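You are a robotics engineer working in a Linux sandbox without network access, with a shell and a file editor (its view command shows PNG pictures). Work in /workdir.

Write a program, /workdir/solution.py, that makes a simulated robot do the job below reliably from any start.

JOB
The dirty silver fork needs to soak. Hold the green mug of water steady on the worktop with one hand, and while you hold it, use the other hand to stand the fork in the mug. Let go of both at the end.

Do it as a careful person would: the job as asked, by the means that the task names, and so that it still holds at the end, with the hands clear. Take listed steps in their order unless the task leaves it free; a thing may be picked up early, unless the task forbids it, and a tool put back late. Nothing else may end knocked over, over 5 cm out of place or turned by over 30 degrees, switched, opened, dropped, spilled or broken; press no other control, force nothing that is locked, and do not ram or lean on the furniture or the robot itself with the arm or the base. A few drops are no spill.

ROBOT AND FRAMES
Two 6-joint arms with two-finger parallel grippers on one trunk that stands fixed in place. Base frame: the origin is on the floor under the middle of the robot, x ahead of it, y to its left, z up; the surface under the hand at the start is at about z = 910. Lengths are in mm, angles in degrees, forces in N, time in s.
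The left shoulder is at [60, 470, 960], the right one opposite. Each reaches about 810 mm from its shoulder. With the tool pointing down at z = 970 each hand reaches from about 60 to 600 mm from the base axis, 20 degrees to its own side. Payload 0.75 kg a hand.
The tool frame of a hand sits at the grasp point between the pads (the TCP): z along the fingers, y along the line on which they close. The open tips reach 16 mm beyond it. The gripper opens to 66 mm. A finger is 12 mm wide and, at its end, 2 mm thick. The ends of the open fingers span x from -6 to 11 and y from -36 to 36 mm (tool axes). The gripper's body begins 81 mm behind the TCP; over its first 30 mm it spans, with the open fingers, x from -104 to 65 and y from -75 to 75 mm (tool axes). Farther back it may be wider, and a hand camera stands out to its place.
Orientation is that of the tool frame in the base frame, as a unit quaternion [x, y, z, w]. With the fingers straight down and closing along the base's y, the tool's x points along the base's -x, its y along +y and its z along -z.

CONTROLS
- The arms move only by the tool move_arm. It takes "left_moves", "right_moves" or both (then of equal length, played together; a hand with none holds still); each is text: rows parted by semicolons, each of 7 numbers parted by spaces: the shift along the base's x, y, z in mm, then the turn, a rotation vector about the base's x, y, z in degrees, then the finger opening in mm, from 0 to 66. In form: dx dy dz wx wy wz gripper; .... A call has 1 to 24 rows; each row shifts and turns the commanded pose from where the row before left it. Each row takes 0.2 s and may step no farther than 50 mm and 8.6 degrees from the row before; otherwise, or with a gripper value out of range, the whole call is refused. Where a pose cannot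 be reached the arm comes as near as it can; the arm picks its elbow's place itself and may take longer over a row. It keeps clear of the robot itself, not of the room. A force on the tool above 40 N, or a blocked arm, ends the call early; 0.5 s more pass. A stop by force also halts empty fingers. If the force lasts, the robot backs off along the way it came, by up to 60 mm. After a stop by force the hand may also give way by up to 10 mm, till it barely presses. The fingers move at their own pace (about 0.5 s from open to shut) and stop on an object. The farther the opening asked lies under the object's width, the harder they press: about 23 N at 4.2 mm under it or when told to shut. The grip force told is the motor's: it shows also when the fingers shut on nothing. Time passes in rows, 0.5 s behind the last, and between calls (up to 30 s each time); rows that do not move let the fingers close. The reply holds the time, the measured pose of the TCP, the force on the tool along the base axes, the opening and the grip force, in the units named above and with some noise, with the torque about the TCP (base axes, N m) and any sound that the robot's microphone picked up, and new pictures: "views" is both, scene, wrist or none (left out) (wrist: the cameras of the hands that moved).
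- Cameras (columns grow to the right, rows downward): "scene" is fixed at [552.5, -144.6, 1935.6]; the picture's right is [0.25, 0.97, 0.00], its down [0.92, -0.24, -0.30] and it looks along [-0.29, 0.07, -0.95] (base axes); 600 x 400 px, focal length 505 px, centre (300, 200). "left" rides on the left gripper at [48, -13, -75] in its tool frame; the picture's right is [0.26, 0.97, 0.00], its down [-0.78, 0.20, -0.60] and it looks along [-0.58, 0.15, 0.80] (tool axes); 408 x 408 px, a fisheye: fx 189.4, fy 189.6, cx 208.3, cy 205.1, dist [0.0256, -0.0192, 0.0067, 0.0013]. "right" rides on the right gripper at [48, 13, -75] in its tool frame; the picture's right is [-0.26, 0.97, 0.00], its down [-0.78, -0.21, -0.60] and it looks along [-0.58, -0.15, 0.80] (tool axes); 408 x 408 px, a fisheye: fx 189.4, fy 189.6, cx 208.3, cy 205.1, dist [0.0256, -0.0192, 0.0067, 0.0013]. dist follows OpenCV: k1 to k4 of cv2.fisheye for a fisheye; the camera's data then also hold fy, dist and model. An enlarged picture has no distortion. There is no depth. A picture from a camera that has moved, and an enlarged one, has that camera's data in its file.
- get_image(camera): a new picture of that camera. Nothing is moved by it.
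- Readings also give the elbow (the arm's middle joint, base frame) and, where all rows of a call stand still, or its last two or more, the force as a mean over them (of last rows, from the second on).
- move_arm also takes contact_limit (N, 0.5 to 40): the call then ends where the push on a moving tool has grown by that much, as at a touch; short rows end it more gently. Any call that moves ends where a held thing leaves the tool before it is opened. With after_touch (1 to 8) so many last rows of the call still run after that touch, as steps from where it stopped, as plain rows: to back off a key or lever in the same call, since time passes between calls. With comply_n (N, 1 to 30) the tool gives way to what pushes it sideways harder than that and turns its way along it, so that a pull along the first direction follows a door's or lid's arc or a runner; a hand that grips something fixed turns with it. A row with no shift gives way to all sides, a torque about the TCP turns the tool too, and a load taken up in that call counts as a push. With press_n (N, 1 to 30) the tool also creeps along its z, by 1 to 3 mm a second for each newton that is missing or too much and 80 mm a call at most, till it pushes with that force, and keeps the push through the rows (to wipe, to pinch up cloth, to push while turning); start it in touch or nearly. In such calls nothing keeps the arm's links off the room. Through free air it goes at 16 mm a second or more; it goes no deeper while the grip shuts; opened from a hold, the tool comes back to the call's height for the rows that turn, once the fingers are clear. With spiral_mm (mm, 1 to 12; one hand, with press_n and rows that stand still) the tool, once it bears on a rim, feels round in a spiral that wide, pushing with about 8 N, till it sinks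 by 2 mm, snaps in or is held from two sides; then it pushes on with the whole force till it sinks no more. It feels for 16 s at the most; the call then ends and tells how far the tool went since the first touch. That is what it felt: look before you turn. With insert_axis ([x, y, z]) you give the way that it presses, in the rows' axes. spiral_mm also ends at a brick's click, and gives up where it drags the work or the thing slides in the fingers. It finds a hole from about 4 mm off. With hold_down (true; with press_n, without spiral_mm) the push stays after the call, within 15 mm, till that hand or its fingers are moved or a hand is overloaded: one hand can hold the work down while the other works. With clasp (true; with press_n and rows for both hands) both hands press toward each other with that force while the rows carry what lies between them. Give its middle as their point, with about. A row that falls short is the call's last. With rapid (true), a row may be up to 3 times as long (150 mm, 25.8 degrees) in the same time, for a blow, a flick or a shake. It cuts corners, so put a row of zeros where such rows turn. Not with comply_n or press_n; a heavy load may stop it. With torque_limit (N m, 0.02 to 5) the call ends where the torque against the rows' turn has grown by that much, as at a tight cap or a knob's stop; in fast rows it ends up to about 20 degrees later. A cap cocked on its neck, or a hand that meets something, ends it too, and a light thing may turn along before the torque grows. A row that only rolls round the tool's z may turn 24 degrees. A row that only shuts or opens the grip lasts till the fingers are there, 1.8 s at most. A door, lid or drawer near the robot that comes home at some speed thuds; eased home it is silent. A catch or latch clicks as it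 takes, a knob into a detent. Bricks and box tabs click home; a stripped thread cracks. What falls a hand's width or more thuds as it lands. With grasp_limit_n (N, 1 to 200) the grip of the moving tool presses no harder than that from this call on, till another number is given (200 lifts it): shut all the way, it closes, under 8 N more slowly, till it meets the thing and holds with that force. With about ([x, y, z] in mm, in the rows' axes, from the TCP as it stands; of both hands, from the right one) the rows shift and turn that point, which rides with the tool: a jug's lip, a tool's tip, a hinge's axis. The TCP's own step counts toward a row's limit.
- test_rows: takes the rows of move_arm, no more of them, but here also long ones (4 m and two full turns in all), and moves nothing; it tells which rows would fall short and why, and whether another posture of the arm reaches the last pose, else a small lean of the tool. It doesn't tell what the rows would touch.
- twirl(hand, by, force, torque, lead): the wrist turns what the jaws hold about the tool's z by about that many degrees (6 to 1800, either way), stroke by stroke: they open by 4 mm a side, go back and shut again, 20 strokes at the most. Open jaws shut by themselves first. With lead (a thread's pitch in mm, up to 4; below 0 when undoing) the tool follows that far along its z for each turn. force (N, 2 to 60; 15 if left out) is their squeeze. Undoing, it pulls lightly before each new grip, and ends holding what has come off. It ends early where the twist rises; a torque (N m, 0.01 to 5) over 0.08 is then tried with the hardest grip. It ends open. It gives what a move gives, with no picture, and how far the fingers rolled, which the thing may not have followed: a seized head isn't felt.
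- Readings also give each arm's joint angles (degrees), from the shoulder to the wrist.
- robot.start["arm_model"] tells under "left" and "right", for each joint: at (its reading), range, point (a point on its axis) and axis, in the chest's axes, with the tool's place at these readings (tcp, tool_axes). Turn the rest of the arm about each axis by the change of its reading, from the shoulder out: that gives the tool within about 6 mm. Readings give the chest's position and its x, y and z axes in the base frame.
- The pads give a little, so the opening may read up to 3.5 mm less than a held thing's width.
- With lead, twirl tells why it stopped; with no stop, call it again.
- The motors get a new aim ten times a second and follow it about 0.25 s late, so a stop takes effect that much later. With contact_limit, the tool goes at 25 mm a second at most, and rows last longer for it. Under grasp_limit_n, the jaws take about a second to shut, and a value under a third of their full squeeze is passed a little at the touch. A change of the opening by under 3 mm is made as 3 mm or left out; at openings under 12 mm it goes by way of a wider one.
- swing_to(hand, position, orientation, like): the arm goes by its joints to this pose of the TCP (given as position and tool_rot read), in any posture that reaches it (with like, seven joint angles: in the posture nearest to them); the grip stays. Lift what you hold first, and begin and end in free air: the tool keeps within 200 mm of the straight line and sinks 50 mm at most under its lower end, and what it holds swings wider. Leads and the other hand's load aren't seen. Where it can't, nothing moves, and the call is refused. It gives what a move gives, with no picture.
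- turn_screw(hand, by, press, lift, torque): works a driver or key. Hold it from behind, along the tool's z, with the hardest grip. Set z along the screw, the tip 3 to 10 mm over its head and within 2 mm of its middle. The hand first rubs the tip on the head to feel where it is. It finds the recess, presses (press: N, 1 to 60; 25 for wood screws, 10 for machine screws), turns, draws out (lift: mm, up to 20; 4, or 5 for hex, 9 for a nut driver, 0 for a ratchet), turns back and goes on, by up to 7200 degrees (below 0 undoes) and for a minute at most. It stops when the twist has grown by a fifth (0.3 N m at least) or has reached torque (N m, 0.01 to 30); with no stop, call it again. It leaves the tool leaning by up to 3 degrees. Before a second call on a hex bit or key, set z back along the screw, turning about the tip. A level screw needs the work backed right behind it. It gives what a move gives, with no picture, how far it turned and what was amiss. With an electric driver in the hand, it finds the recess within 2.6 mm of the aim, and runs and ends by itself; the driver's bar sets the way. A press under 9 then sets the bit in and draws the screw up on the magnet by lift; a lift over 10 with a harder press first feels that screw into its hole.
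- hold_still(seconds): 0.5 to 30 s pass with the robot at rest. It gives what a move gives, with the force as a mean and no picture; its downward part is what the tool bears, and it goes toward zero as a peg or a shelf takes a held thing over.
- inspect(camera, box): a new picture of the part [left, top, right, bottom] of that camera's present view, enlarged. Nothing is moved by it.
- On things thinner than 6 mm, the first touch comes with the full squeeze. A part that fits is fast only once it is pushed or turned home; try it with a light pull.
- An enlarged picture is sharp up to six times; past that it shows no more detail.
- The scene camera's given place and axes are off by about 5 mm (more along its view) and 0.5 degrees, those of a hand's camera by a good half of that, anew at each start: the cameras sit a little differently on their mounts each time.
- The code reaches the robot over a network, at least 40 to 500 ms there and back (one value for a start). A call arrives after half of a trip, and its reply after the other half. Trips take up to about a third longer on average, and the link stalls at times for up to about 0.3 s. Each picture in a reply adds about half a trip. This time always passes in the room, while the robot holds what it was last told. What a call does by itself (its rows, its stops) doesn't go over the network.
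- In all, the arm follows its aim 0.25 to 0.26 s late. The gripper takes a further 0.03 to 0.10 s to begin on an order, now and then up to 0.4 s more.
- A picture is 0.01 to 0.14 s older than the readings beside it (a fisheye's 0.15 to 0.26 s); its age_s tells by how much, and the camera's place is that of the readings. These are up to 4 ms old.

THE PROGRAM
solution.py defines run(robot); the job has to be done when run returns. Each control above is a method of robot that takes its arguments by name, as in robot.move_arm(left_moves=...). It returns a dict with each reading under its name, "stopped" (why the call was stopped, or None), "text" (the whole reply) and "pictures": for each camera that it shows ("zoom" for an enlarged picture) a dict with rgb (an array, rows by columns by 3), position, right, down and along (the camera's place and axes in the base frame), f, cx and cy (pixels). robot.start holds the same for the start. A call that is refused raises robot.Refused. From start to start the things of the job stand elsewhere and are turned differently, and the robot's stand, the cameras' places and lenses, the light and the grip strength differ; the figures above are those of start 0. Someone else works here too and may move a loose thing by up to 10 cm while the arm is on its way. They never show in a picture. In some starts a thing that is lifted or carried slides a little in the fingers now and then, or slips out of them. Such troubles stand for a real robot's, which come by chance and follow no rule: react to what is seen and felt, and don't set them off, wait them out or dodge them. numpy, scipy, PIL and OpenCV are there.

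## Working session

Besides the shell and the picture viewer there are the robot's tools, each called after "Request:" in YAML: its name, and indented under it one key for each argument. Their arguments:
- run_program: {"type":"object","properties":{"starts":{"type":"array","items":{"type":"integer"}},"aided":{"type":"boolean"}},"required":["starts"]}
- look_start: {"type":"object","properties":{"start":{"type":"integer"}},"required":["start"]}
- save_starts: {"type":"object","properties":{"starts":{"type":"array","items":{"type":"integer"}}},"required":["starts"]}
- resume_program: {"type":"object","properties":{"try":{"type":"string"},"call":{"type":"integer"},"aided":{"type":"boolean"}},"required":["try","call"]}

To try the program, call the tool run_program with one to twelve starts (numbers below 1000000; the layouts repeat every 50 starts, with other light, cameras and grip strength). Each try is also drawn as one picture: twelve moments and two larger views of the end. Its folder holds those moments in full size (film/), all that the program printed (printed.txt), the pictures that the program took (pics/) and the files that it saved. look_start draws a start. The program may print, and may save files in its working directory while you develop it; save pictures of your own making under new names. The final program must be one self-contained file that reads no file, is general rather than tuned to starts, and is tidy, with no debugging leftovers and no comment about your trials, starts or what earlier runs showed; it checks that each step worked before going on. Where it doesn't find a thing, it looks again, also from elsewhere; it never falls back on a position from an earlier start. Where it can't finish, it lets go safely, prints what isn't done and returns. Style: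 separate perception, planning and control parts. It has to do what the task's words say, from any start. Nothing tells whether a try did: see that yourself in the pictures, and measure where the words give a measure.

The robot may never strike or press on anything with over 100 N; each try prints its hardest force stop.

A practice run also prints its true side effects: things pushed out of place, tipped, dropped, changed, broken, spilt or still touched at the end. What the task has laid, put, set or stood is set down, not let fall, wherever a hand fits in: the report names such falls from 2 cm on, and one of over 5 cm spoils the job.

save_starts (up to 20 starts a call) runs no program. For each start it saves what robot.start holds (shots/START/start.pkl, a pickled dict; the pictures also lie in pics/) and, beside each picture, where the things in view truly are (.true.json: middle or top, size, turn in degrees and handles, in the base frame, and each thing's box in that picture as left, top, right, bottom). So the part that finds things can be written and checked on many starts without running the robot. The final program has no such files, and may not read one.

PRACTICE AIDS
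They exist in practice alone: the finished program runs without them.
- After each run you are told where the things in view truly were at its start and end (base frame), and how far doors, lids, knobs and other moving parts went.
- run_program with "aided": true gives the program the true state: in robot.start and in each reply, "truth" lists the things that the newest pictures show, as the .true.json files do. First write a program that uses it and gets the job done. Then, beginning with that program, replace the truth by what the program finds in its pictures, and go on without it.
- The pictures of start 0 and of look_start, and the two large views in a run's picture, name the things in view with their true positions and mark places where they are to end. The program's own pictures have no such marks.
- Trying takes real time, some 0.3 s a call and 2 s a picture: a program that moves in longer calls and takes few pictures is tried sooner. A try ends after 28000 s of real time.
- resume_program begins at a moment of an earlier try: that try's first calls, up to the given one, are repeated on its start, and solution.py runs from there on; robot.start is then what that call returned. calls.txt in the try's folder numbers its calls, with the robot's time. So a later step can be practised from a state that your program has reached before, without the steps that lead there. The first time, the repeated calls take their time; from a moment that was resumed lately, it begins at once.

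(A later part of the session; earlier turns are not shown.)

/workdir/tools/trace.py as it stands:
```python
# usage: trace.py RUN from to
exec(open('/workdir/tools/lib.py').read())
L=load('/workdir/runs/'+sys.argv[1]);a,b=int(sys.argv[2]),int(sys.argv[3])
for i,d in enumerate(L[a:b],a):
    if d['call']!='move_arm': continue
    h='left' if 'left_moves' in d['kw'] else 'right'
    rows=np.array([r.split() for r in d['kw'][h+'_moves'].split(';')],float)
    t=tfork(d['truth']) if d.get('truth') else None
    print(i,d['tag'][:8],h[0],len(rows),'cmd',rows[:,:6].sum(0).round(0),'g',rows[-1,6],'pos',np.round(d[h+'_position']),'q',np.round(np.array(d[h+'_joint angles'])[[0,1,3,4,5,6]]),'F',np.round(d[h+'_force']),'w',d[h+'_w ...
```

```bash
cd /workdir; python3 tools/trace.py 036_start1012 252 300 | cut -c1-260
```

```text
252 approach l 21 cmd [ 131. -142.  -65.   67.   71.    2.] g 66.0 pos [ 369.  186. 1047.] q [ 32.  27.  60.  26. 115.  13.] F [-20.  13.  -9.] w 65.7  
258 hold_mug l 6 cmd [-21.   7.  -6.  -2.   0.   4.] g 44.0 pos [ 351.  192. 1030.] q [ 32.  22.  71.  27. 109.  13.] F [ 16. -10.   3.] w 43.9  
259 hold_mug l 3 cmd [  7.  -3. -13.   1.   1.   0.] g 44.0 pos [ 354.  190. 1029.] q [ 32.  23.  71.  27. 109.  13.] F [-16.  10.  -5.] w 43.9  
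262 hold_mug l 8 cmd [-24.  -4. -16.  -1.  -1.  -0.] g 44.0 pos [ 333.  186. 1001.] q [ 33.  20.  80.  27. 102.  12.] F [ 17. -11.   1.] w 43.9  
263 hold_mug l 2 cmd [ 2.  0. -5.  1.  0. -0.] g 44.0 pos [ 333.  186. 1001.] q [ 33.  20.  80.  27. 102.  12.] F [ 0. -0. -3.] w 43.9  
264 hold_mug l 6 cmd [0. 0. 0. 0. 0. 0.] g 0.0 pos [ 334.  186. 1001.] q [ 33.  20.  80.  27. 102.  12.] F [-6.  2. -0.] w 14.9 stopped in row 1 (left hand): the held thing left the tool;  
265  l 3 cmd [0. 0. 0. 0. 0. 0.] g 44.0 pos [ 334.  186. 1001.] q [ 33.  20.  80.  27. 102.  12.] F [-4.  2. -2.] w 43.9  
266  l 11 cmd [37. 10. 55.  0.  0. -0.] g 44.0 pos [ 368.  196. 1058.] q [ 30.  25.  62.  27. 115.  15.] F [-21.  11. -10.] w 43.9  
267  l 16 cmd [-50. 243. 180. -11. -72.  16.] g 66.0 pos [ 323.  440. 1237.] q [-15. -35.  97.  29.  83. -36.] F [ 9.  0. 12.] w 66.0  
273  r 3 cmd [ -1. -10.   9.   0.  -0.   1.] g 0.0 pos [ 237.  150. 1166.] q [  79.   19.   82. -125.   18.  125.] F [ 4. 22. -0.] w 8.6  
274  r 2 cmd [  1.   5. -10.  -1.   0.   0.] g 0.0 pos [ 236.  150. 1166.] q [  78.   19.   82. -126.   18.  126.] F [-0.  6. -1.] w 8.6  
277 approach l 12 cmd [ -88. -116. -124.  -20.  -12.  -44.] g 66.0 pos [ 235.  326. 1116.] q [-14. -46. 139.  67.  86. -90.] F [11.  3.  5.] w 66.0  
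280 approach l 21 cmd [ 132. -137.  -65.   65.   73.    4.] g 66.0 pos [ 363.  188. 1049.] q [ 32.  24.  64.  26. 112.  14.] F [-19.  12.  -8.] w 66.0  
286 hold_mug l 6 cmd [-19.   5.  -9.  -1.   1.   3.] g 44.0 pos [ 348.  189. 1029.] q [ 32.  22.  73.  28. 107.  15.] F [ 20. -12.   5.] w 42.9  
289 hold_mug l 8 cmd [-18.  -6. -30.  -1.   0.  -0.] g 44.0 pos [ 330.  186. 1001.] q [ 33.  20.  82.  28. 100.  13.] F [ 18. -10.   3.] w 42.9  
290 hold_mug l 2 cmd [ 2.  1. -5.  1.  1. -0.] g 44.0 pos [ 329.  186. 1001.] q [ 33.  20.  82.  28. 101.  13.] F [ 2. -3. -1.] w 42.9  
291 hold_mug l 6 cmd [0. 0. 0. 0. 0. 0.] g 0.0 pos [ 330.  187. 1001.] q [ 33.  19.  82.  28. 101.  13.] F [ 3. -2.  0.] w 14.9  
294 lower_fo r 8 cmd [ 30.   9. -14.  -0.  -0.  -0.] g 0.0 pos [ 264.  155. 1160.] q [  75.   22.   80. -135.   16.  135.] F [ -9. -16.  -1.] w 8.6  
295 lower_fo r 8 cmd [0. 0. 0. 0. 0. 0.] g 0.0 pos [ 264.  156. 1150.] q [  75.   22.   81. -141.   18.  142.] F [2. 3. 6.] w 8.6  P
296 lower_fo r 8 cmd [0. 0. 0. 0. 0. 0.] g 0.0 pos [ 264.  156. 1144.] q [  75.   23.   82. -143.   19.  144.] F [1. 1. 6.] w 8.6  P
297 lower_fo r 8 cmd [0. 0. 0. 0. 0. 0.] g 0.0 pos [ 264.  156. 1135.] q [  75.   23.   83. -146.   20.  146.] F [-0.  3.  7.] w 8.6  P
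298 lower_fo r 8 cmd [0. 0. 0. 0. 0. 0.] g 0.0 pos [ 265.  156. 1128.] q [  75.   24.   83. -147.   21.  148.] F [1. 3. 7.] w 8.6  P
299 lower_fo r 8 cmd [0. 0. 0. 0. 0. 0.] g 0.0 pos [ 265.  156. 1119.] q [  75.   24.   84. -149.   22.  150.] F [1. 4. 6.] w 8.6  P
```

```bash
cd /workdir; cat src/40_control.py; ls runs/036_start1012 runs/036_start1012/pics | head -100
```

```text
# ======================================================================================
# Control
# ======================================================================================

class Arm:
    """Moves one arm. Its joints are soft and stick, so the command has to lead each joint by
    its play in the way that it goes, and every move starts from where the tool was read."""

    ROWS = 24

    def __init__(self, robot, kinematics):
        self.robot, self.kinematics, self.hand = robot, kinematics, kinematics.hand
        self.opening, self.lead = OPEN, np.zeros(6)
        self.read(robot.start)

    @staticmethod
    def play(q):
        """How far the command must be ahead of each joint to move it."""
        return np.array([0.1, 1.0 + 0.013 * q[1], 0.6, 0.3, 0.35, 0.05])

    @staticmethod
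    def sag(q):
        """How far the command must be off each joint to bear the arm's weight."""
        return np.array([0.0, -0.8 - 0.02 * q[1], 0.0, 0.0, 0.0, 0.0])

    def read(self, reply):
        self.pose = shift(reply[self.hand + "_position"])
        self.pose[:3, :3] = Rotation.from_quat(reply[self.hand + "_tool_rot"]).as_matrix()
        angles = self.kinematics.angles(reply[self.hand + "_joint angles"])
        self.q, self.spare_reach = self.kinematics.solve(self.pose, like=angles)
        self.width, self.force = reply[self.hand + "_width"], reply[self.hand + "_force"]

    def balls(self, held=None):
        return self.kinematics.balls(self.q, self.width, held)

    def send(self, steps, **options):
        """Command these steps, one a row. Returns why the arm was stopped, or None."""
        for first in range(0, len(steps), self.ROWS):
            rows = ";".join(" ".join(f"{v:.3f}" for v in (*step, self.opening))
                            for step in steps[first:first + self.ROWS])
            reply = self.robot.move_arm(**{self.hand + "_moves": rows}, **options)
            self.read(reply)
            if reply["stopped"]:
                self.lead = np.clip(-self.sag(self.q), -self.play(self.q), self.play(self.q))
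                return reply["stopped"]
        return None

    def track(self, path):
        """Go through these joint angles, one set a row.

        An elbow that gets past straight locks, so it is kept bent: the more, the longer the way."""
        poses = self.kinematics.forward(path)
        bend = 16 + np.minimum(np.linalg.norm(place(poses) - place(self.pose), axis=1) / 25, 12)
        stretched = path[:, 2] < self.kinematics.crook + bend
        path[stretched] = self.kinematics.solve(poses, path, bend)[0][stretched]
        lead, aims = self.lead, [self.q + self.lead + self.sag(self.q)]
        for before, q in zip([self.q] + list(path), path):
            lead = np.clip(lead + 12 * (q - before), -self.play(q), self.play(q))
            aims.append(q + lead + self.sag(q))
        poses, steps = self.kinematics.forward(aims), []
        for step in map(gap, poses, poses[1:]):
            parts = int(max(np.linalg.norm(step[:3]) / 36, np.linalg.norm(step[3:]) / 7)) + 1
            steps += [step / parts] * parts
        stopped = self.send(steps + [np.zeros(6)])
        if not stopped:
            self.lead = np.clip(path[-1] + lead - self.q, -self.play(self.q), self.play(self.q))
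        return stopped

    def follow(self, path, pace=28.0):
        """Go along a path of joint angles at about pace mm a row, easing in and out."""
        path = np.concatenate([[self.q], path[1:]])
        poses = self.kinematics.forward(path)
        legs = np.array(list(map(gap, poses, poses[1:])))
        lengths = np.max([np.linalg.norm(legs[:, :3], axis=1), 4.5 * np.linalg.norm(legs[:, 3:], axis=1),
                          4 * np.abs(np.diff(path, axis=0)).max(1)], 0) / pace + 1e-6
        marks = np.concatenate([[0], np.cumsum(lengths)])
        rows = int(np.ceil(marks[-1])) + (2 if marks[-1] > 2 else 1)
        speeds = np.minimum(np.minimum(np.arange(rows) + 0.4, rows - 0.3 - np.arange(rows)) / 2, 1)
        passed = np.cumsum(speeds) / speeds.sum() * marks[-1]
        return self.track(np.stack([np.interp(passed, marks, joint) for joint in path.T], -1))

    def straight(self, goal, pace=15.0):
        """Go to the goal along a straight line."""
        step, path = gap(self.pose, goal), [self.q]
        for share in np.linspace(0, 1, 2 + int(np.abs(step).max() / 6))[1:]:
            path.append(self.kinematics.solve(nudge(self.pose, share * step), like=path[-1])[0])
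        return self.follow(np.array(path), pace)

    def go(self, goal, pace=15.0, within=2.5, tries=5):
        """Go straight to the goal, again while the soft joints leave the tool off it."""
        lag = np.zeros(3)
        for _ in range(tries):
            stopped = self.straight(goal, pace)
            error = gap(self.pose, goal)
            lag += error[:3]
            if stopped or np.linalg.norm(lag) > 35 or np.linalg.norm(error * [1, 1, 1, 1.5, 1.5, 1.5]) < within:
                break
        return stopped

    def rest(self):
        """Take the lead out of the command, so that the joints don't creep on while the arm waits."""
        still = self.q + self.sag(self.q)
        step, self.lead = gap(*self.kinematics.forward([still + self.lead, still])), np.zeros(6)
        return self.send([step / 2] * 2)

    def sink(self, rows=8, **options):
        """Creep straight down while nothing bears the tool. Returns how far it sank.

        The command creeps even while the shoulder sticks; its torque tells what lead that leaves."""
        pose, q = self.pose, self.q
        self.send(np.zeros((rows, 6)), press_n=3, insert_axis=[0, 0, -1], **options)
        lever = (self.kinematics.joints(self.q)[1] - self.kinematics.shoulder) / 1000
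        self.lead = np.clip(self.lead + 12 * (self.q - q), -self.play(q), self.play(q))
        self.lead[1] = 0.3 - 0.37 * np.cross(lever, self.force) @ heading(self.q[0] + 90)
        return place(pose)[2] - place(self.pose)[2]

    def touch_down(self, floor):
        """Creep down till the tool, or what it holds, rests on something. False if it passes the floor."""
        self.sink()
        while place(self.pose)[2] > floor:
            if self.sink() < 0.8:
                return True
        return False

    def grip(self, opening, rows=3, **options):
        self.opening = opening
        return self.send(np.zeros((rows, 6)), **options)

    def pinch(self, force):
        """Shut the fingers with their ends kept down on the worktop."""
        self.opening = 0
        self.sink(4, grasp_limit_n=force)


runs/036_start1012:
calls.txt
film
film.png
log.pkl
log.txt
pics
printed.txt
solution.py

runs/036_start1012/pics:
000_left.json
000_left.png
000_right.json
000_right.png
000_scene.json
000_scene.png
004_scene.json
004_scene.png
005_left.json
005_left.png
006_right.json
006_right.png
007_zoom.json
007_zoom.png
008_zoom.json
008_zoom.png
011_zoom.json
011_zoom.png
013_zoom.json
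013_zoom.png
021_zoom.json
021_zoom.png
034_scene.json
034_scene.png
035_left.json
035_left.png
036_right.json
036_right.png
037_zoom.json
037_zoom.png
038_zoom.json
038_zoom.png
042_zoom.json
042_zoom.png
044_zoom.json
044_zoom.png
052_zoom.json
052_zoom.png
053_scene.json
053_scene.png
054_zoom.json
054_zoom.png
058_scene.json
058_scene.png
059_left.json
059_left.png
060_right.json
060_right.png
061_zoom.json
061_zoom.png
062_zoom.json
062_zoom.png
066_zoom.json
066_zoom.png
070_scene.json
070_scene.png
071_left.json
071_left.png
072_right.json
072_right.png
073_zoom.json
073_zoom.png
074_zoom.json
074_zoom.png
075_zoom.json
075_zoom.png
076_zoom.json
076_zoom.png
077_zoom.json
077_zoom.png
079_zoom.json
079_zoom.png
080_zoom.json
080_zoom.png
081_zoom.json
081_zoom.png
082_zoom.json
082_zoom.png
084_zoom.json
084_zoom.png
085_zoom.json
085_zoom.png
086_zoom.json
086_zoom.png
087_zoom.json
087_zoom.png
091_scene.json
091_scene.png
092_left.json
```

```bash
cd /workdir; cat tools/build.sh; tools/build.sh; wc solution.py; sed -n 1,500p solution.py
```

```text
#!/bin/bash
cd /workdir; cat src/*.py "$@" > solution.py
 1658 10146 82833 solution.py
"""Stand the dirty fork in the green mug while the other hand holds the mug steady.

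Parts: shapes and geometry, perception (pictures to poses), planning (poses to grips and
paths), control (the arms), and the job, which checks each step before it takes the next.
Lengths are in mm, angles in degrees, forces in N; poses are 4 x 4 matrices in the base frame.
"""
import contextlib
import copy
import itertools
from collections import Counter
from dataclasses import dataclass

import cv2
import numpy as np
from scipy import ndimage
from scipy.linalg import block_diag
from scipy.spatial.transform import Rotation

HANDS = ("left", "right")
WORKTOP = 910.0
X, Y, Z = np.eye(3)


# ======================================================================================
# Geometry
# ======================================================================================

def unit(v):
    v = np.asarray(v, float)
    return v / np.maximum(np.linalg.norm(v, axis=-1, keepdims=True), 1e-9)


def wrap(angle):
    return (angle + 180.0) % 360.0 - 180.0


def heading(angle):
    """The level unit vector that points this way."""
    a = np.radians(angle)
    return np.stack([np.cos(a), np.sin(a), np.zeros_like(a)], -1)


def bearing(v):
    return np.degrees(np.arctan2(v[..., 1], v[..., 0]))


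def turn(rotvec):
    """The pose that turns by this rotation vector."""
    rotvec = np.asarray(rotvec, float)
    pose = np.tile(np.eye(4), rotvec.shape[:-1] + (1, 1))
    matrices = Rotation.from_rotvec(rotvec.reshape(-1, 3), degrees=True).as_matrix()
    pose[..., :3, :3] = matrices.reshape(rotvec.shape[:-1] + (3, 3))
    return pose


def about(axis, angle):
    return turn(np.asarray(angle, float)[..., None] * axis)


def shift(offset):
    offset = np.asarray(offset, float)
    pose = np.tile(np.eye(4), offset.shape[:-1] + (1, 1))
    pose[..., :3, 3] = offset
    return pose


def place(pose):
    return pose[..., :3, 3]


def carry(pose, points):
    """Points given in a pose's frame, in the frame that the pose is given in."""
    return np.asarray(points, float) @ np.swapaxes(pose[..., :3, :3], -1, -2) + place(pose)[..., None, :]


def spot(pose, point):
    return carry(pose, [point])[..., 0, :]


def inverse(pose):
    return np.linalg.inv(pose)


def gap(start, goal):
    """The shift and the rotation vector, in base axes, that lead from one pose to another."""
    rotvec = Rotation.from_matrix(goal[:3, :3] @ start[:3, :3].T).as_rotvec(degrees=True)
    return np.concatenate([place(goal) - place(start), rotvec])


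def nudge(pose, step):
    """The pose after a step such as gap() gives."""
    moved = turn(step[3:]) @ pose
    moved[:3, 3] = place(pose) + step[:3]
    return moved


def standing(x, y, yaw):
    """The pose of a thing that rests on the worktop."""
    return shift(np.stack(np.broadcast_arrays(x, y, WORKTOP), -1)) @ about(Z, yaw)


def grid(*values):
    """Every combination of the values, one array for each kind."""
    return np.array(list(itertools.product(*values)), float).T


# ======================================================================================
# Shapes
# ======================================================================================

# The mug's frame: origin under its middle, x toward the handle, z up.
MUG_RADIUS, MUG_FOOT_RADIUS, MUG_BORE = 39.3, 37.8, 35.3
MUG_HEIGHT, MUG_FLOOR = 95.0, 6.0
HANDLE_WIDTH, HANDLE_THICKNESS = 14.0, 7.5
HANDLE_LINE = np.array([(r, 0.0, z) for r, z in [
    (42, 78.5), (47, 81), (54, 82), (60, 80), (65.5, 76), (70, 70), (72.5, 63), (73, 56),
    (72, 48.5), (69, 40), (64.5, 32.5), (58.5, 26), (51, 21), (43, 18)]])

# The fork's frame as it lies face up: origin under its middle, x toward the tines, z up.
# Its profile: x, the height of the blade and half its width.
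FORK_PROFILE = np.array([
    (-97.5, 1.5, 1.5), (-95, 1.5, 4.3), (-90, 1.5, 5.6), (-80, 1.8, 5.4), (-60, 3.4, 4.9),
    (-45, 5.3, 4.5), (-27, 7.5, 3.9), (-5, 10.5, 2.9), (5, 11.8, 2.5), (15, 12.4, 2.9),
    (20, 12.2, 4.0), (25, 11.3, 6.1), (30, 10.0, 8.3), (35, 8.2, 10.3), (40, 6.2, 11.6),
    (47, 3.7, 12.3), (55, 1.8, 12.2), (62, 1.3, 12.1), (68, 2.2, 12.0), (75, 5.2, 11.8),
    (85, 11.8, 11.5), (97.5, 20.8, 11.0)])
FORK_END = 97.5
FORK_TIP = np.array([FORK_END, 0.0, 20.8])
FORK_RISE = 5.7  # by how much the line from the handle's end to the tips rises


def fork_height(x):
    return np.interp(x, FORK_PROFILE[:, 0], FORK_PROFILE[:, 1])


def fork_half_width(x):
    return np.interp(x, FORK_PROFILE[:, 0], FORK_PROFILE[:, 2])


def fork_points(x, y=0.0):
    x, y = np.broadcast_arrays(np.asarray(x, float), y)
    return np.stack([x, y, fork_height(x)], -1)


def resting_on(*feet):
    """The pose of a fork that rests on three points, given anticlockwise from above, in the
    frame of its footprint: on the worktop under its neck, with x along its handle."""
    a, b, c = np.array(feet, float)
    up, (butt, neck) = unit(np.cross(b - a, c - a)), fork_points([-80, 0])
    side = unit(np.cross(up, neck - butt))
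    footprint = shift(neck - (neck - a) @ up * up)
    footprint[:3, :3] = np.column_stack([np.cross(side, up), side, up])
    return inverse(footprint)


# How the fork may lie: face up, face down, or on either edge.
LIES = (np.eye(4), resting_on((-97, 0, 2.4), (97, 11, 21.7), (97, -11, 21.7)),
        resting_on((-90, 5.6, 1.5), (55, 12.2, 1.8), (97, 11, 20.8)),
        resting_on((-90, -5.6, 1.5), (97, -11, 20.8), (55, -12.2, 1.8)))


@dataclass
class Lying:
    """A fork on the worktop: its footprint, and how much speaks for each of the ways to lie."""
    footprint: np.ndarray
    evidence: tuple = (0.12, 0.0, 0.0, 0.0)

    @property
    def lie(self):
        return LIES[np.argmax(self.evidence)]

    @property
    def pose(self):
        return self.footprint @ self.lie


def fork_balls():
    """Balls (x, y, z, radius) that cover the fork."""
    x = np.linspace(-92, 88, 11)
    return np.column_stack([fork_points(x), np.maximum(fork_half_width(x), 5.0)])


# The tool's frame is the robot's: z along the fingers, y along the line on which they close.
OPEN = 66.0
TIP_REACH, TIP_HALF_WIDTH = 16.0, 6.0
FINGER_SECTIONS = [  # z, half the distance of the two balls, their radius
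    (11, 4.0, 3.0), (2, 6.0, 4.5), (-8, 7.0, 6.3), (-20, 8.5, 8.5), (-36, 11.0, 11.5),
    (-54, 15.0, 13.0), (-72, 9.0, 13.0)]
FINGER_BALLS = 4 * len(FINGER_SECTIONS)


def hand_balls(hand, opening):
    """Balls (x, y, z, radius) that cover a gripper: first the fingers, from the tips on."""
    fingers = [(sx * x, sy * (opening / 2 + 0.85 * r), z, r)
               for z, x, r in FINGER_SECTIONS for sx in (-1, 1) for sy in (-1, 1)]
    rail = [(x, y, -96, 21) for x in (-10, 10) for y in (-58, -29, 0, 29, 58)]
    cameras = [(-88, 0, -116, 32), (-50, 0, -118, 22), (53, 13 if hand == "right" else -13, -78, 15)]
    wrist = [(0, 0, -135, 38), (0, 0, -170, 38), (0, 0, -200, 40)]
    return np.array(fingers + rail + cameras + wrist, float)


def carry_balls(pose, balls):
    centres = carry(pose, balls[:, :3])
    return np.concatenate([centres, np.broadcast_to(balls[:, 3:], centres.shape[:-1] + (1,))], -1)


# ======================================================================================
# Perception
# ======================================================================================

def blur(image, sigma):
    return cv2.GaussianBlur(image, (0, 0), sigma, borderType=cv2.BORDER_REPLICATE)


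def slopes(image, sigma):
    """How much the image changes over sigma pixels, to the right and downward."""
    smooth = blur(image, sigma)
    return [cv2.Sobel(smooth, -1, *way, scale=sigma / 8) for way in ((1, 0), (0, 1))]


def peaks(image, sigma):
    """By how much the image stands out from what is round it."""
    return blur(image, sigma) - blur(image, 3 * sigma)


class View:
    """A picture with its camera."""

    def __init__(self, picture):
        self.eye = np.array(picture["position"], float)
        self.axes = np.array([picture["right"], picture["down"], picture["along"]], float)
        self.focal = np.array([picture["f"], picture.get("fy", picture["f"])], float)
        self.centre = np.array([picture["cx"], picture["cy"]], float)
        self.dist = picture.get("dist")
        self.size = np.array(picture["rgb"].shape[1::-1])
        red, green, blue = cv2.split(np.log(blur(picture["rgb"].astype(np.float32), 0.7) + 10))
        self.light, self.redness, self.warmth = (red + green + blue) / 3, red - green, red - blue
        self.green = np.clip((green - np.maximum(red, blue) - 0.02) / 0.2, 0, 1)
        self.tinge = green - 0.6 * red - 0.4 * blue

    def moved(self, pose):
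        """The same picture with its camera carried by this pose."""
        view = copy.copy(self)
        view.eye, view.axes = spot(pose, self.eye), self.axes @ pose[:3, :3].T
        return view

    def pixels(self, points):
        local = ((np.asarray(points) - self.eye) @ self.axes.T).astype(np.float32)
        across, along = local[..., :2], local[..., 2:]
        if self.dist is None:
            across = across / np.maximum(along, 1e-3)
        else:
            radius = np.maximum(np.hypot(across[..., :1], across[..., 1:]), 1e-6)
            angle = np.arctan2(radius, along)
            across = across / radius * angle * np.polyval([*self.dist[::-1], 1], np.minimum(angle, 1.5) ** 2)
        return (across * self.focal + self.centre).astype(np.float32)

    def shows(self, points):
        pixels = self.pixels(points)
        in_lens = self.dist is None or np.linalg.norm(pixels - self.centre, axis=-1) < 0.52 * self.size[0]
        return np.all((pixels > 1) & (pixels < self.size - 2), -1) & in_lens

    def scale(self, point):
        """Pixels to a mm at this point."""
        side = unit(np.cross(point - self.eye, self.axes[1]))
        return float(np.linalg.norm(self.pixels(point + side) - self.pixels(point)))

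    def directions(self, points, ways):
        """How these ways from the points run in the picture, as complex numbers of length 1."""
        return unit(self.pixels(points + 0.5 * ways) - self.pixels(points)) @ [1, 1j]

    def sample(self, image, points, blend=cv2.INTER_LINEAR):
        """The image's values at a table of points; 0 outside it."""
        return cv2.remap(image, self.pixels(points), None, blend)

    def edges(self, scale):
        """Two layers that hold the edges' doubled angle, whichever side is the darker; 1 for a clear edge."""
        gx, gy = slopes(self.light, max(0.35 * scale, 0.8))
        return np.dstack([gx * gx - gy * gy, 2 * gx * gy]) / (gx * gx + gy * gy + 0.02 ** 2)[..., None]

    def hull(self, points):
        return cv2.convexHull(self.pixels(points).astype(np.int32))

    def cover(self, balls):
        """A mask of the pixels that these balls hide."""
        mask = np.zeros(self.light.shape, np.uint8)
        around = unit(grid(*3 * [(-1, -0.4, 0.4, 1)]).T)
        for ball in balls:
            if (ball[:3] - self.eye) @ self.axes[2] > ball[3]:
                cv2.fillConvexPoly(mask, self.hull(ball[:3] + ball[3] * around), 1)
        return mask

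    def box(self, points, margin):
        """The part of the picture that holds the points and so many mm round them; None if few are in it."""
        shown = points[self.shows(points)]
        if len(shown) < 0.2 * len(points):
            return None
        pixels, pad = self.pixels(shown), min(margin * self.scale(shown.mean(0)), 1.3 * margin)
        low, high = np.clip([pixels.min(0) - pad, pixels.max(0) + pad], 0, self.size)
        return [int(v) for v in (*low, *high)]


class ForkSigns:
    """What tells of the fork in a view: its edges, the red-brown dirt on its tines, its grey handle."""

    TINES = np.array([-10.3, -3.45, 3.45, 10.3])
    DIRT = fork_points(74.0)

    def __init__(self, view, near, grey=0.15):
        self.view, self.scale, self.grey = view, view.scale(near), grey
        self.edges = view.edges(self.scale)
        self.dirt = np.clip(view.redness, 0.06, 0.42) / 0.1
        self.dull = np.clip(view.warmth, 0.0, 0.35) / -0.04

    def image(self, fuzz):
        sigma = max(fuzz * self.scale, 0.6)
        return np.dstack([blur(self.edges, sigma) * (1 + 0.4 * max(sigma - 1, 0)),
                          peaks(self.dirt, max(sigma, 1.2 * self.scale)),
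                          peaks(self.dull, max(sigma, 2.5 * self.scale))])

    def marks(self, pose):
        """Points on the fork, and the weight of each of the image's layers at them."""
        x, side = grid(np.r_[-96.5, -95:20:5.0, 20:51:2.5], (-1, 1))
        outline = fork_points(x, side * fork_half_width(x))
        ways = fork_points(x + 1, side * fork_half_width(x + 1)) - outline
        x, y = grid(np.arange(52, 97, 5.5), self.TINES)
        tines, rising = fork_points(x, y), fork_points(x + 1, y) - fork_points(x, y)
        lines = np.concatenate([outline, [fork_points(-FORK_END)], tines + 1.2 * Y, tines - 1.2 * Y])
        ways = np.concatenate([ways, [Y], rising, rising])
        share = np.r_[np.full(len(outline), 0.75 / len(outline)), 0.05, np.full(2 * len(tines), 0.1 / len(tines))]
        turned = -share * self.view.directions(carry(pose, lines), ways @ pose[:3, :3].T) ** 2
        clean, handle = fork_points(*grid((33, 38), (-6, 0, 6))), fork_points(np.arange(-92, 42, 7.0))
        dirty = np.r_[np.full(len(tines), 0.8 / len(tines)), np.full(len(clean), -0.2 / len(clean))]
        weights = block_diag(np.column_stack([turned.real, turned.imag]), dirty[:, None],
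                             np.full((len(handle), 1), self.grey / len(handle)))
        return np.concatenate([lines, tines, clean, handle]), weights


class MugSigns:
    """What tells of the mug's body in a view: the outline of its green wall and the green line round its rim."""

    def __init__(self, view, near):
        self.view, self.scale = view, view.scale(near)
        cast = min(np.percentile(view.tinge[view.light >= np.median(view.light)], 35), 0.05)
        self.green = np.clip((view.tinge - cast - 0.02) / 0.17, 0, 1).astype(np.float32)

    def image(self, fuzz):
        sigma = max(fuzz * self.scale, 0.7)
        line = 3 * peaks(self.green, max(sigma, 1.2 * self.scale))
        return np.dstack([*(2.5 * slope for slope in slopes(self.green, sigma)), line])

    def marks(self, pose):
        eye = spot(inverse(pose), self.view.eye)
        toward, half = bearing(eye), np.degrees(np.arccos(MUG_RADIUS / max(np.hypot(*eye[:2]), MUG_RADIUS + 1)))
        near, far = heading(toward + half * np.linspace(-1, 1, 24)), heading(toward + np.linspace(half, 360 - half, 24))
        rises = np.linspace(8, MUG_HEIGHT - 4, 16)[:, None] * Z
        top = (MUG_HEIGHT - 0.5) * Z
        left, right = (MUG_RADIUS * near[k] + rises for k in (0, -1))
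        # Each stretch of the outline runs with the green on its right in the picture.
        stretches = [left, MUG_FOOT_RADIUS * near[::-1] + Z, right[::-1], (MUG_RADIUS - 1) * near + top]
        lines = np.concatenate([(s[1:] + s[:-1]) / 2 for s in stretches])
        ways = np.concatenate([np.diff(s, axis=0) for s in stretches])
        seen = carry(pose, lines)
        lengths = np.linalg.norm(np.cross(ways, unit(lines - eye)), axis=1)
        inward = 1j * self.view.directions(seen, unit(ways) @ pose[:3, :3].T) * lengths
        ring = (MUG_RADIUS - 0.8) * far + top
        open_top = np.clip((eye[2] - MUG_HEIGHT) / np.hypot(*eye[:2]) - 0.2, 0, 1)
        weights = block_diag(np.column_stack([inward.real, inward.imag]),
                             np.full((len(ring), 1), open_top * np.radians(360 - 2 * half) * MUG_RADIUS / len(ring)))
        return np.concatenate([lines, ring]), weights / np.linalg.norm(weights, axis=1).sum()


def match(signs, image, marks, poses):
    """How well the picture agrees with the thing at each of the poses, for each layer of the image."""
    points, weights = marks
    return (signs.view.sample(image, carry(poses, points)) * weights).sum(1)


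def fit(signs, poser, spread, fuzzes=(4, 4, 2.5, 2.5, 1.5, 1.5, 1, 1, 0.6, 0.6, 0.6), first=8000):
    """The pose at which a thing agrees best with its signs in some views, and how well, by view and layer.

    poser makes poses of rows of numbers, which are expected to lie about 0 with this spread."""
    random = np.random.default_rng(0)
    spread = np.asarray(spread, float)
    tried, best, images = 1.2 * random.normal(size=(first, len(spread))), np.zeros((1, len(spread))), {}
    for fuzz in fuzzes:
        if fuzz not in images:
            images[fuzz] = [one.image(fuzz) for one in signs]
        likeliest, poses = poser(best[:1] * spread)[0], poser(tried * spread)
        layers = np.stack([match(one, image, one.marks(likeliest), poses)
                           for one, image in zip(signs, images[fuzz])], 1)
        order = np.argsort(0.006 * (tried ** 2).sum(1) - layers.sum((1, 2)))[:40]
        best = tried[order]
        a, b, c = best[random.integers(len(best), size=(3, 700))]
        tried = np.concatenate([best, a + 0.5 * (b - c) + 0.03 * fuzz * random.normal(size=a.shape)])
    return poser(best[:8].mean(0, keepdims=True) * spread)[0], layers[order[0]]


def near_pose(pose, pivot=(0.0, 0.0, 0.0)):
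    """A poser for shifts along, and turns about, a pose's own axes."""
    return lambda rows: pose @ shift(pivot + rows[:, :3]) @ turn(rows[:, 3:]) @ shift(-np.asarray(pivot))


def fit_mug(view, mug, spread, lift=0.0, tilt=0.0, known_turn=True):
    """The mug's pose in a view, looked for near this pose, and how well its body and its handle are seen."""
    signs = MugSigns(view, spot(mug, 70 * Z))
    fuzzes = ((4, 4, 2.5, 2.5) if tilt else (1.5,)) + (1.5, 1.5, 1, 1, 0.6, 0.6)
    body, layers = fit([signs], near_pose(mug, 70 * Z), (spread, spread, lift, tilt, tilt, 0), fuzzes, 12000)

    circle = MUG_RADIUS * heading(np.arange(0, 360, 10.0))
    hull = view.hull(carry(body, np.concatenate([circle, circle + MUG_HEIGHT * Z])))
    outline = cv2.polylines(np.ones_like(view.green), [hull], True, 0, int(4 * signs.scale) + 1)
    beyond = cv2.fillConvexPoly(outline * (2 * view.green - 1), hull, 0)
    edges = blur(view.edges(signs.scale) * outline[..., None], signs.scale)

    turns = np.arange(-15, 15.1, 0.5) if known_turn else np.arange(0, 360.0)
    poses = body @ about(Z, turns)
    line = carry(poses, HANDLE_LINE)
    middle, ways = line[:, 1:-1], unit(line[:, 2:] - line[:, :-2])
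    side = unit(np.cross(ways, middle - view.eye))
    broad = np.sum(side * poses[:, None, :3, 1], -1, keepdims=True) ** 2
    half = side / 2 * np.sqrt(broad * HANDLE_WIDTH ** 2 + (1 - broad) * HANDLE_THICKNESS ** 2)
    green = np.mean([view.sample(beyond, middle + k * half) for k in (-0.8, 0, 0.8)], (0, 2))
    edge = np.mean([view.sample(edges, middle + k * half) @ [1, -1j] * -view.directions(middle, ways) ** 2
                    for k in (-1, 1)], (0, 2)).real
    best = np.argmax(green + edge - known_turn * 0.03 * (turns / 5) ** 2)
    return poses[best], layers.sum(), green[best] + edge[best]


def fit_fork(view, fork, spread, twist, lift=0.0, tilt=0.0):
    """The lying fork in a view, looked for near this one, and how well its outline and its dirt are seen."""
    signs, poser = ForkSigns(view, place(fork.footprint)), near_pose(fork.footprint)
    fits = [fit([signs], lambda rows: poser(rows) @ lie, (spread, spread, lift, tilt, tilt, twist)) for lie in LIES]
    evidence = np.add(fork.evidence, [layers[0, :3].sum() for _, layers in fits])
    pose, (layers,) = fits[evidence.argmax()]
    return Lying(pose @ inverse(LIES[evidence.argmax()]), tuple(evidence)), layers[:2].sum(), layers[2]


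def fit_held_fork(view, held):
    """The fork's pose in the tool, after it may have slid or swung in the fingers, and how well it is seen."""
    pinch = spot(inverse(held), 10 * Z)
    signs = ForkSigns(view, spot(held, 30 * X), grey=0)
    pose, (layers,) = fit([signs], near_pose(held, pinch), (9, 2, 2.5, 2, 5, 1.5))
    return pose, layers[:2].sum(), layers[2]


def fit_raised_fork(views, fork, spread, tilt):
    """The pose of the fork in the air, looked for near this pose, and how well each view shows it there."""
    signs = [ForkSigns(view, spot(fork, ForkSigns.DIRT), grey=0) for view in views]
    foot = shift(spot(fork, ForkSigns.DIRT))
    poser = lambda rows: foot @ shift(rows[:, :3]) @ turn(rows[:, 3:]) @ inverse(foot) @ fork
    pose, layers = fit(signs, poser, (*spread, tilt, tilt, tilt), (6, 4, 4, 2.5, 2.5, 1.5, 1.5, 1, 1, 0.6, 0.6))
    return pose, layers[:, :2].sum(1), layers[:, 2]


def scan(signs, groups, cap):
    """The best score and pose of all, over some views; each group holds poses that are turned about alike."""
    images = [one.image(2.5) for one in signs]
    scores = [sum(np.minimum(match(one, image, one.marks(poses[len(poses) // 2]), poses), cap).sum(1)
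                  for one, image in zip(signs, images)) for poses in groups]
    group = np.argmax([score.max() for score in scores])
    return scores[group].max(), groups[group][scores[group].argmax()]


def leans_on_rim(view, mug):
    """Whether the white and green line of the mug's rim, seen from above, is broken in just one place."""
    ways = np.arange(360.0)
    ring = np.arange(MUG_BORE + 0.7, MUG_RADIUS + 1, 0.5)[:, None, None] * heading(ways) + MUG_HEIGHT * Z
    strip = view.sample(np.dstack([view.light, 3 * view.tinge]), carry(mug, ring))
    strip -= strip.mean(0)
    usual = ndimage.median_filter(strip, (1, 41, 1), mode="wrap")
    whole = ndimage.uniform_filter1d((strip * usual).sum((0, 2)) / (1e-6 + (usual ** 2).sum((0, 2))), 5, mode="wrap")
    gaps = wrap(ways[whole < 0.35] - ways[whole.argmin()])
    return len(gaps) > 0 and np.ptp(gaps) < 60


def fit_standing_fork(views, mug):
    """The pose of a fork that leans in the mug, and how well each view shows its outline and its dirt."""
    signs = [ForkSigns(view, spot(mug, 60 * Z), grey=0) for view in views]
    for one, view in zip(signs, views):
        rim = view.hull(carry(mug, (MUG_BORE + 2) * heading(np.arange(0, 360, 10.0)) + MUG_HEIGHT * Z))
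        of_mug = cv2.polylines((view.green > 0.5).astype(np.uint8), [rim], True, 1, int(4 * one.scale) + 1)
        one.edges[ndimage.binary_dilation(of_mug, iterations=int(2 * one.scale) + 1)] = 0
    ahead, aside, lean = grid((-30, -23, -16), (-8, -4, 0, 4, 8), (24, 29, 34, 39, 44))
    leaning = shift(np.column_stack([ahead, aside, 0 * lean + MUG_FLOOR + 2])) @ about(Y, lean)
    upright = about(Y, 90.0 + FORK_RISE) @ shift(-FORK_TIP)
    _, fork = scan(signs, [mug @ about(Z, toward) @ leaning @ about(Z, facing) @ upright
                           for toward, facing in grid(np.arange(0, 360, 3), (0, 180)).T], [1, 1, 0.15, 0])
    pose, layers = fit(signs, near_pose(fork), (3, 3, 3, 8, 2, 2), (2.5, 1.5, 1.5, 1, 1, 0.6, 0.6))
    return pose, layers[:, :2].sum(1), layers[:, 2]

# ---- Looking over the whole worktop ---------------------------------------------------

CELL = 4.0
MAP_X, MAP_Y = np.arange(120, 901, CELL), np.arange(-760, 761, CELL)


def level(height):
    """The points of the worktop's map, at this height above it."""
    return np.stack(np.broadcast_arrays(MAP_X[:, None], MAP_Y, WORKTOP + height), -1)
```

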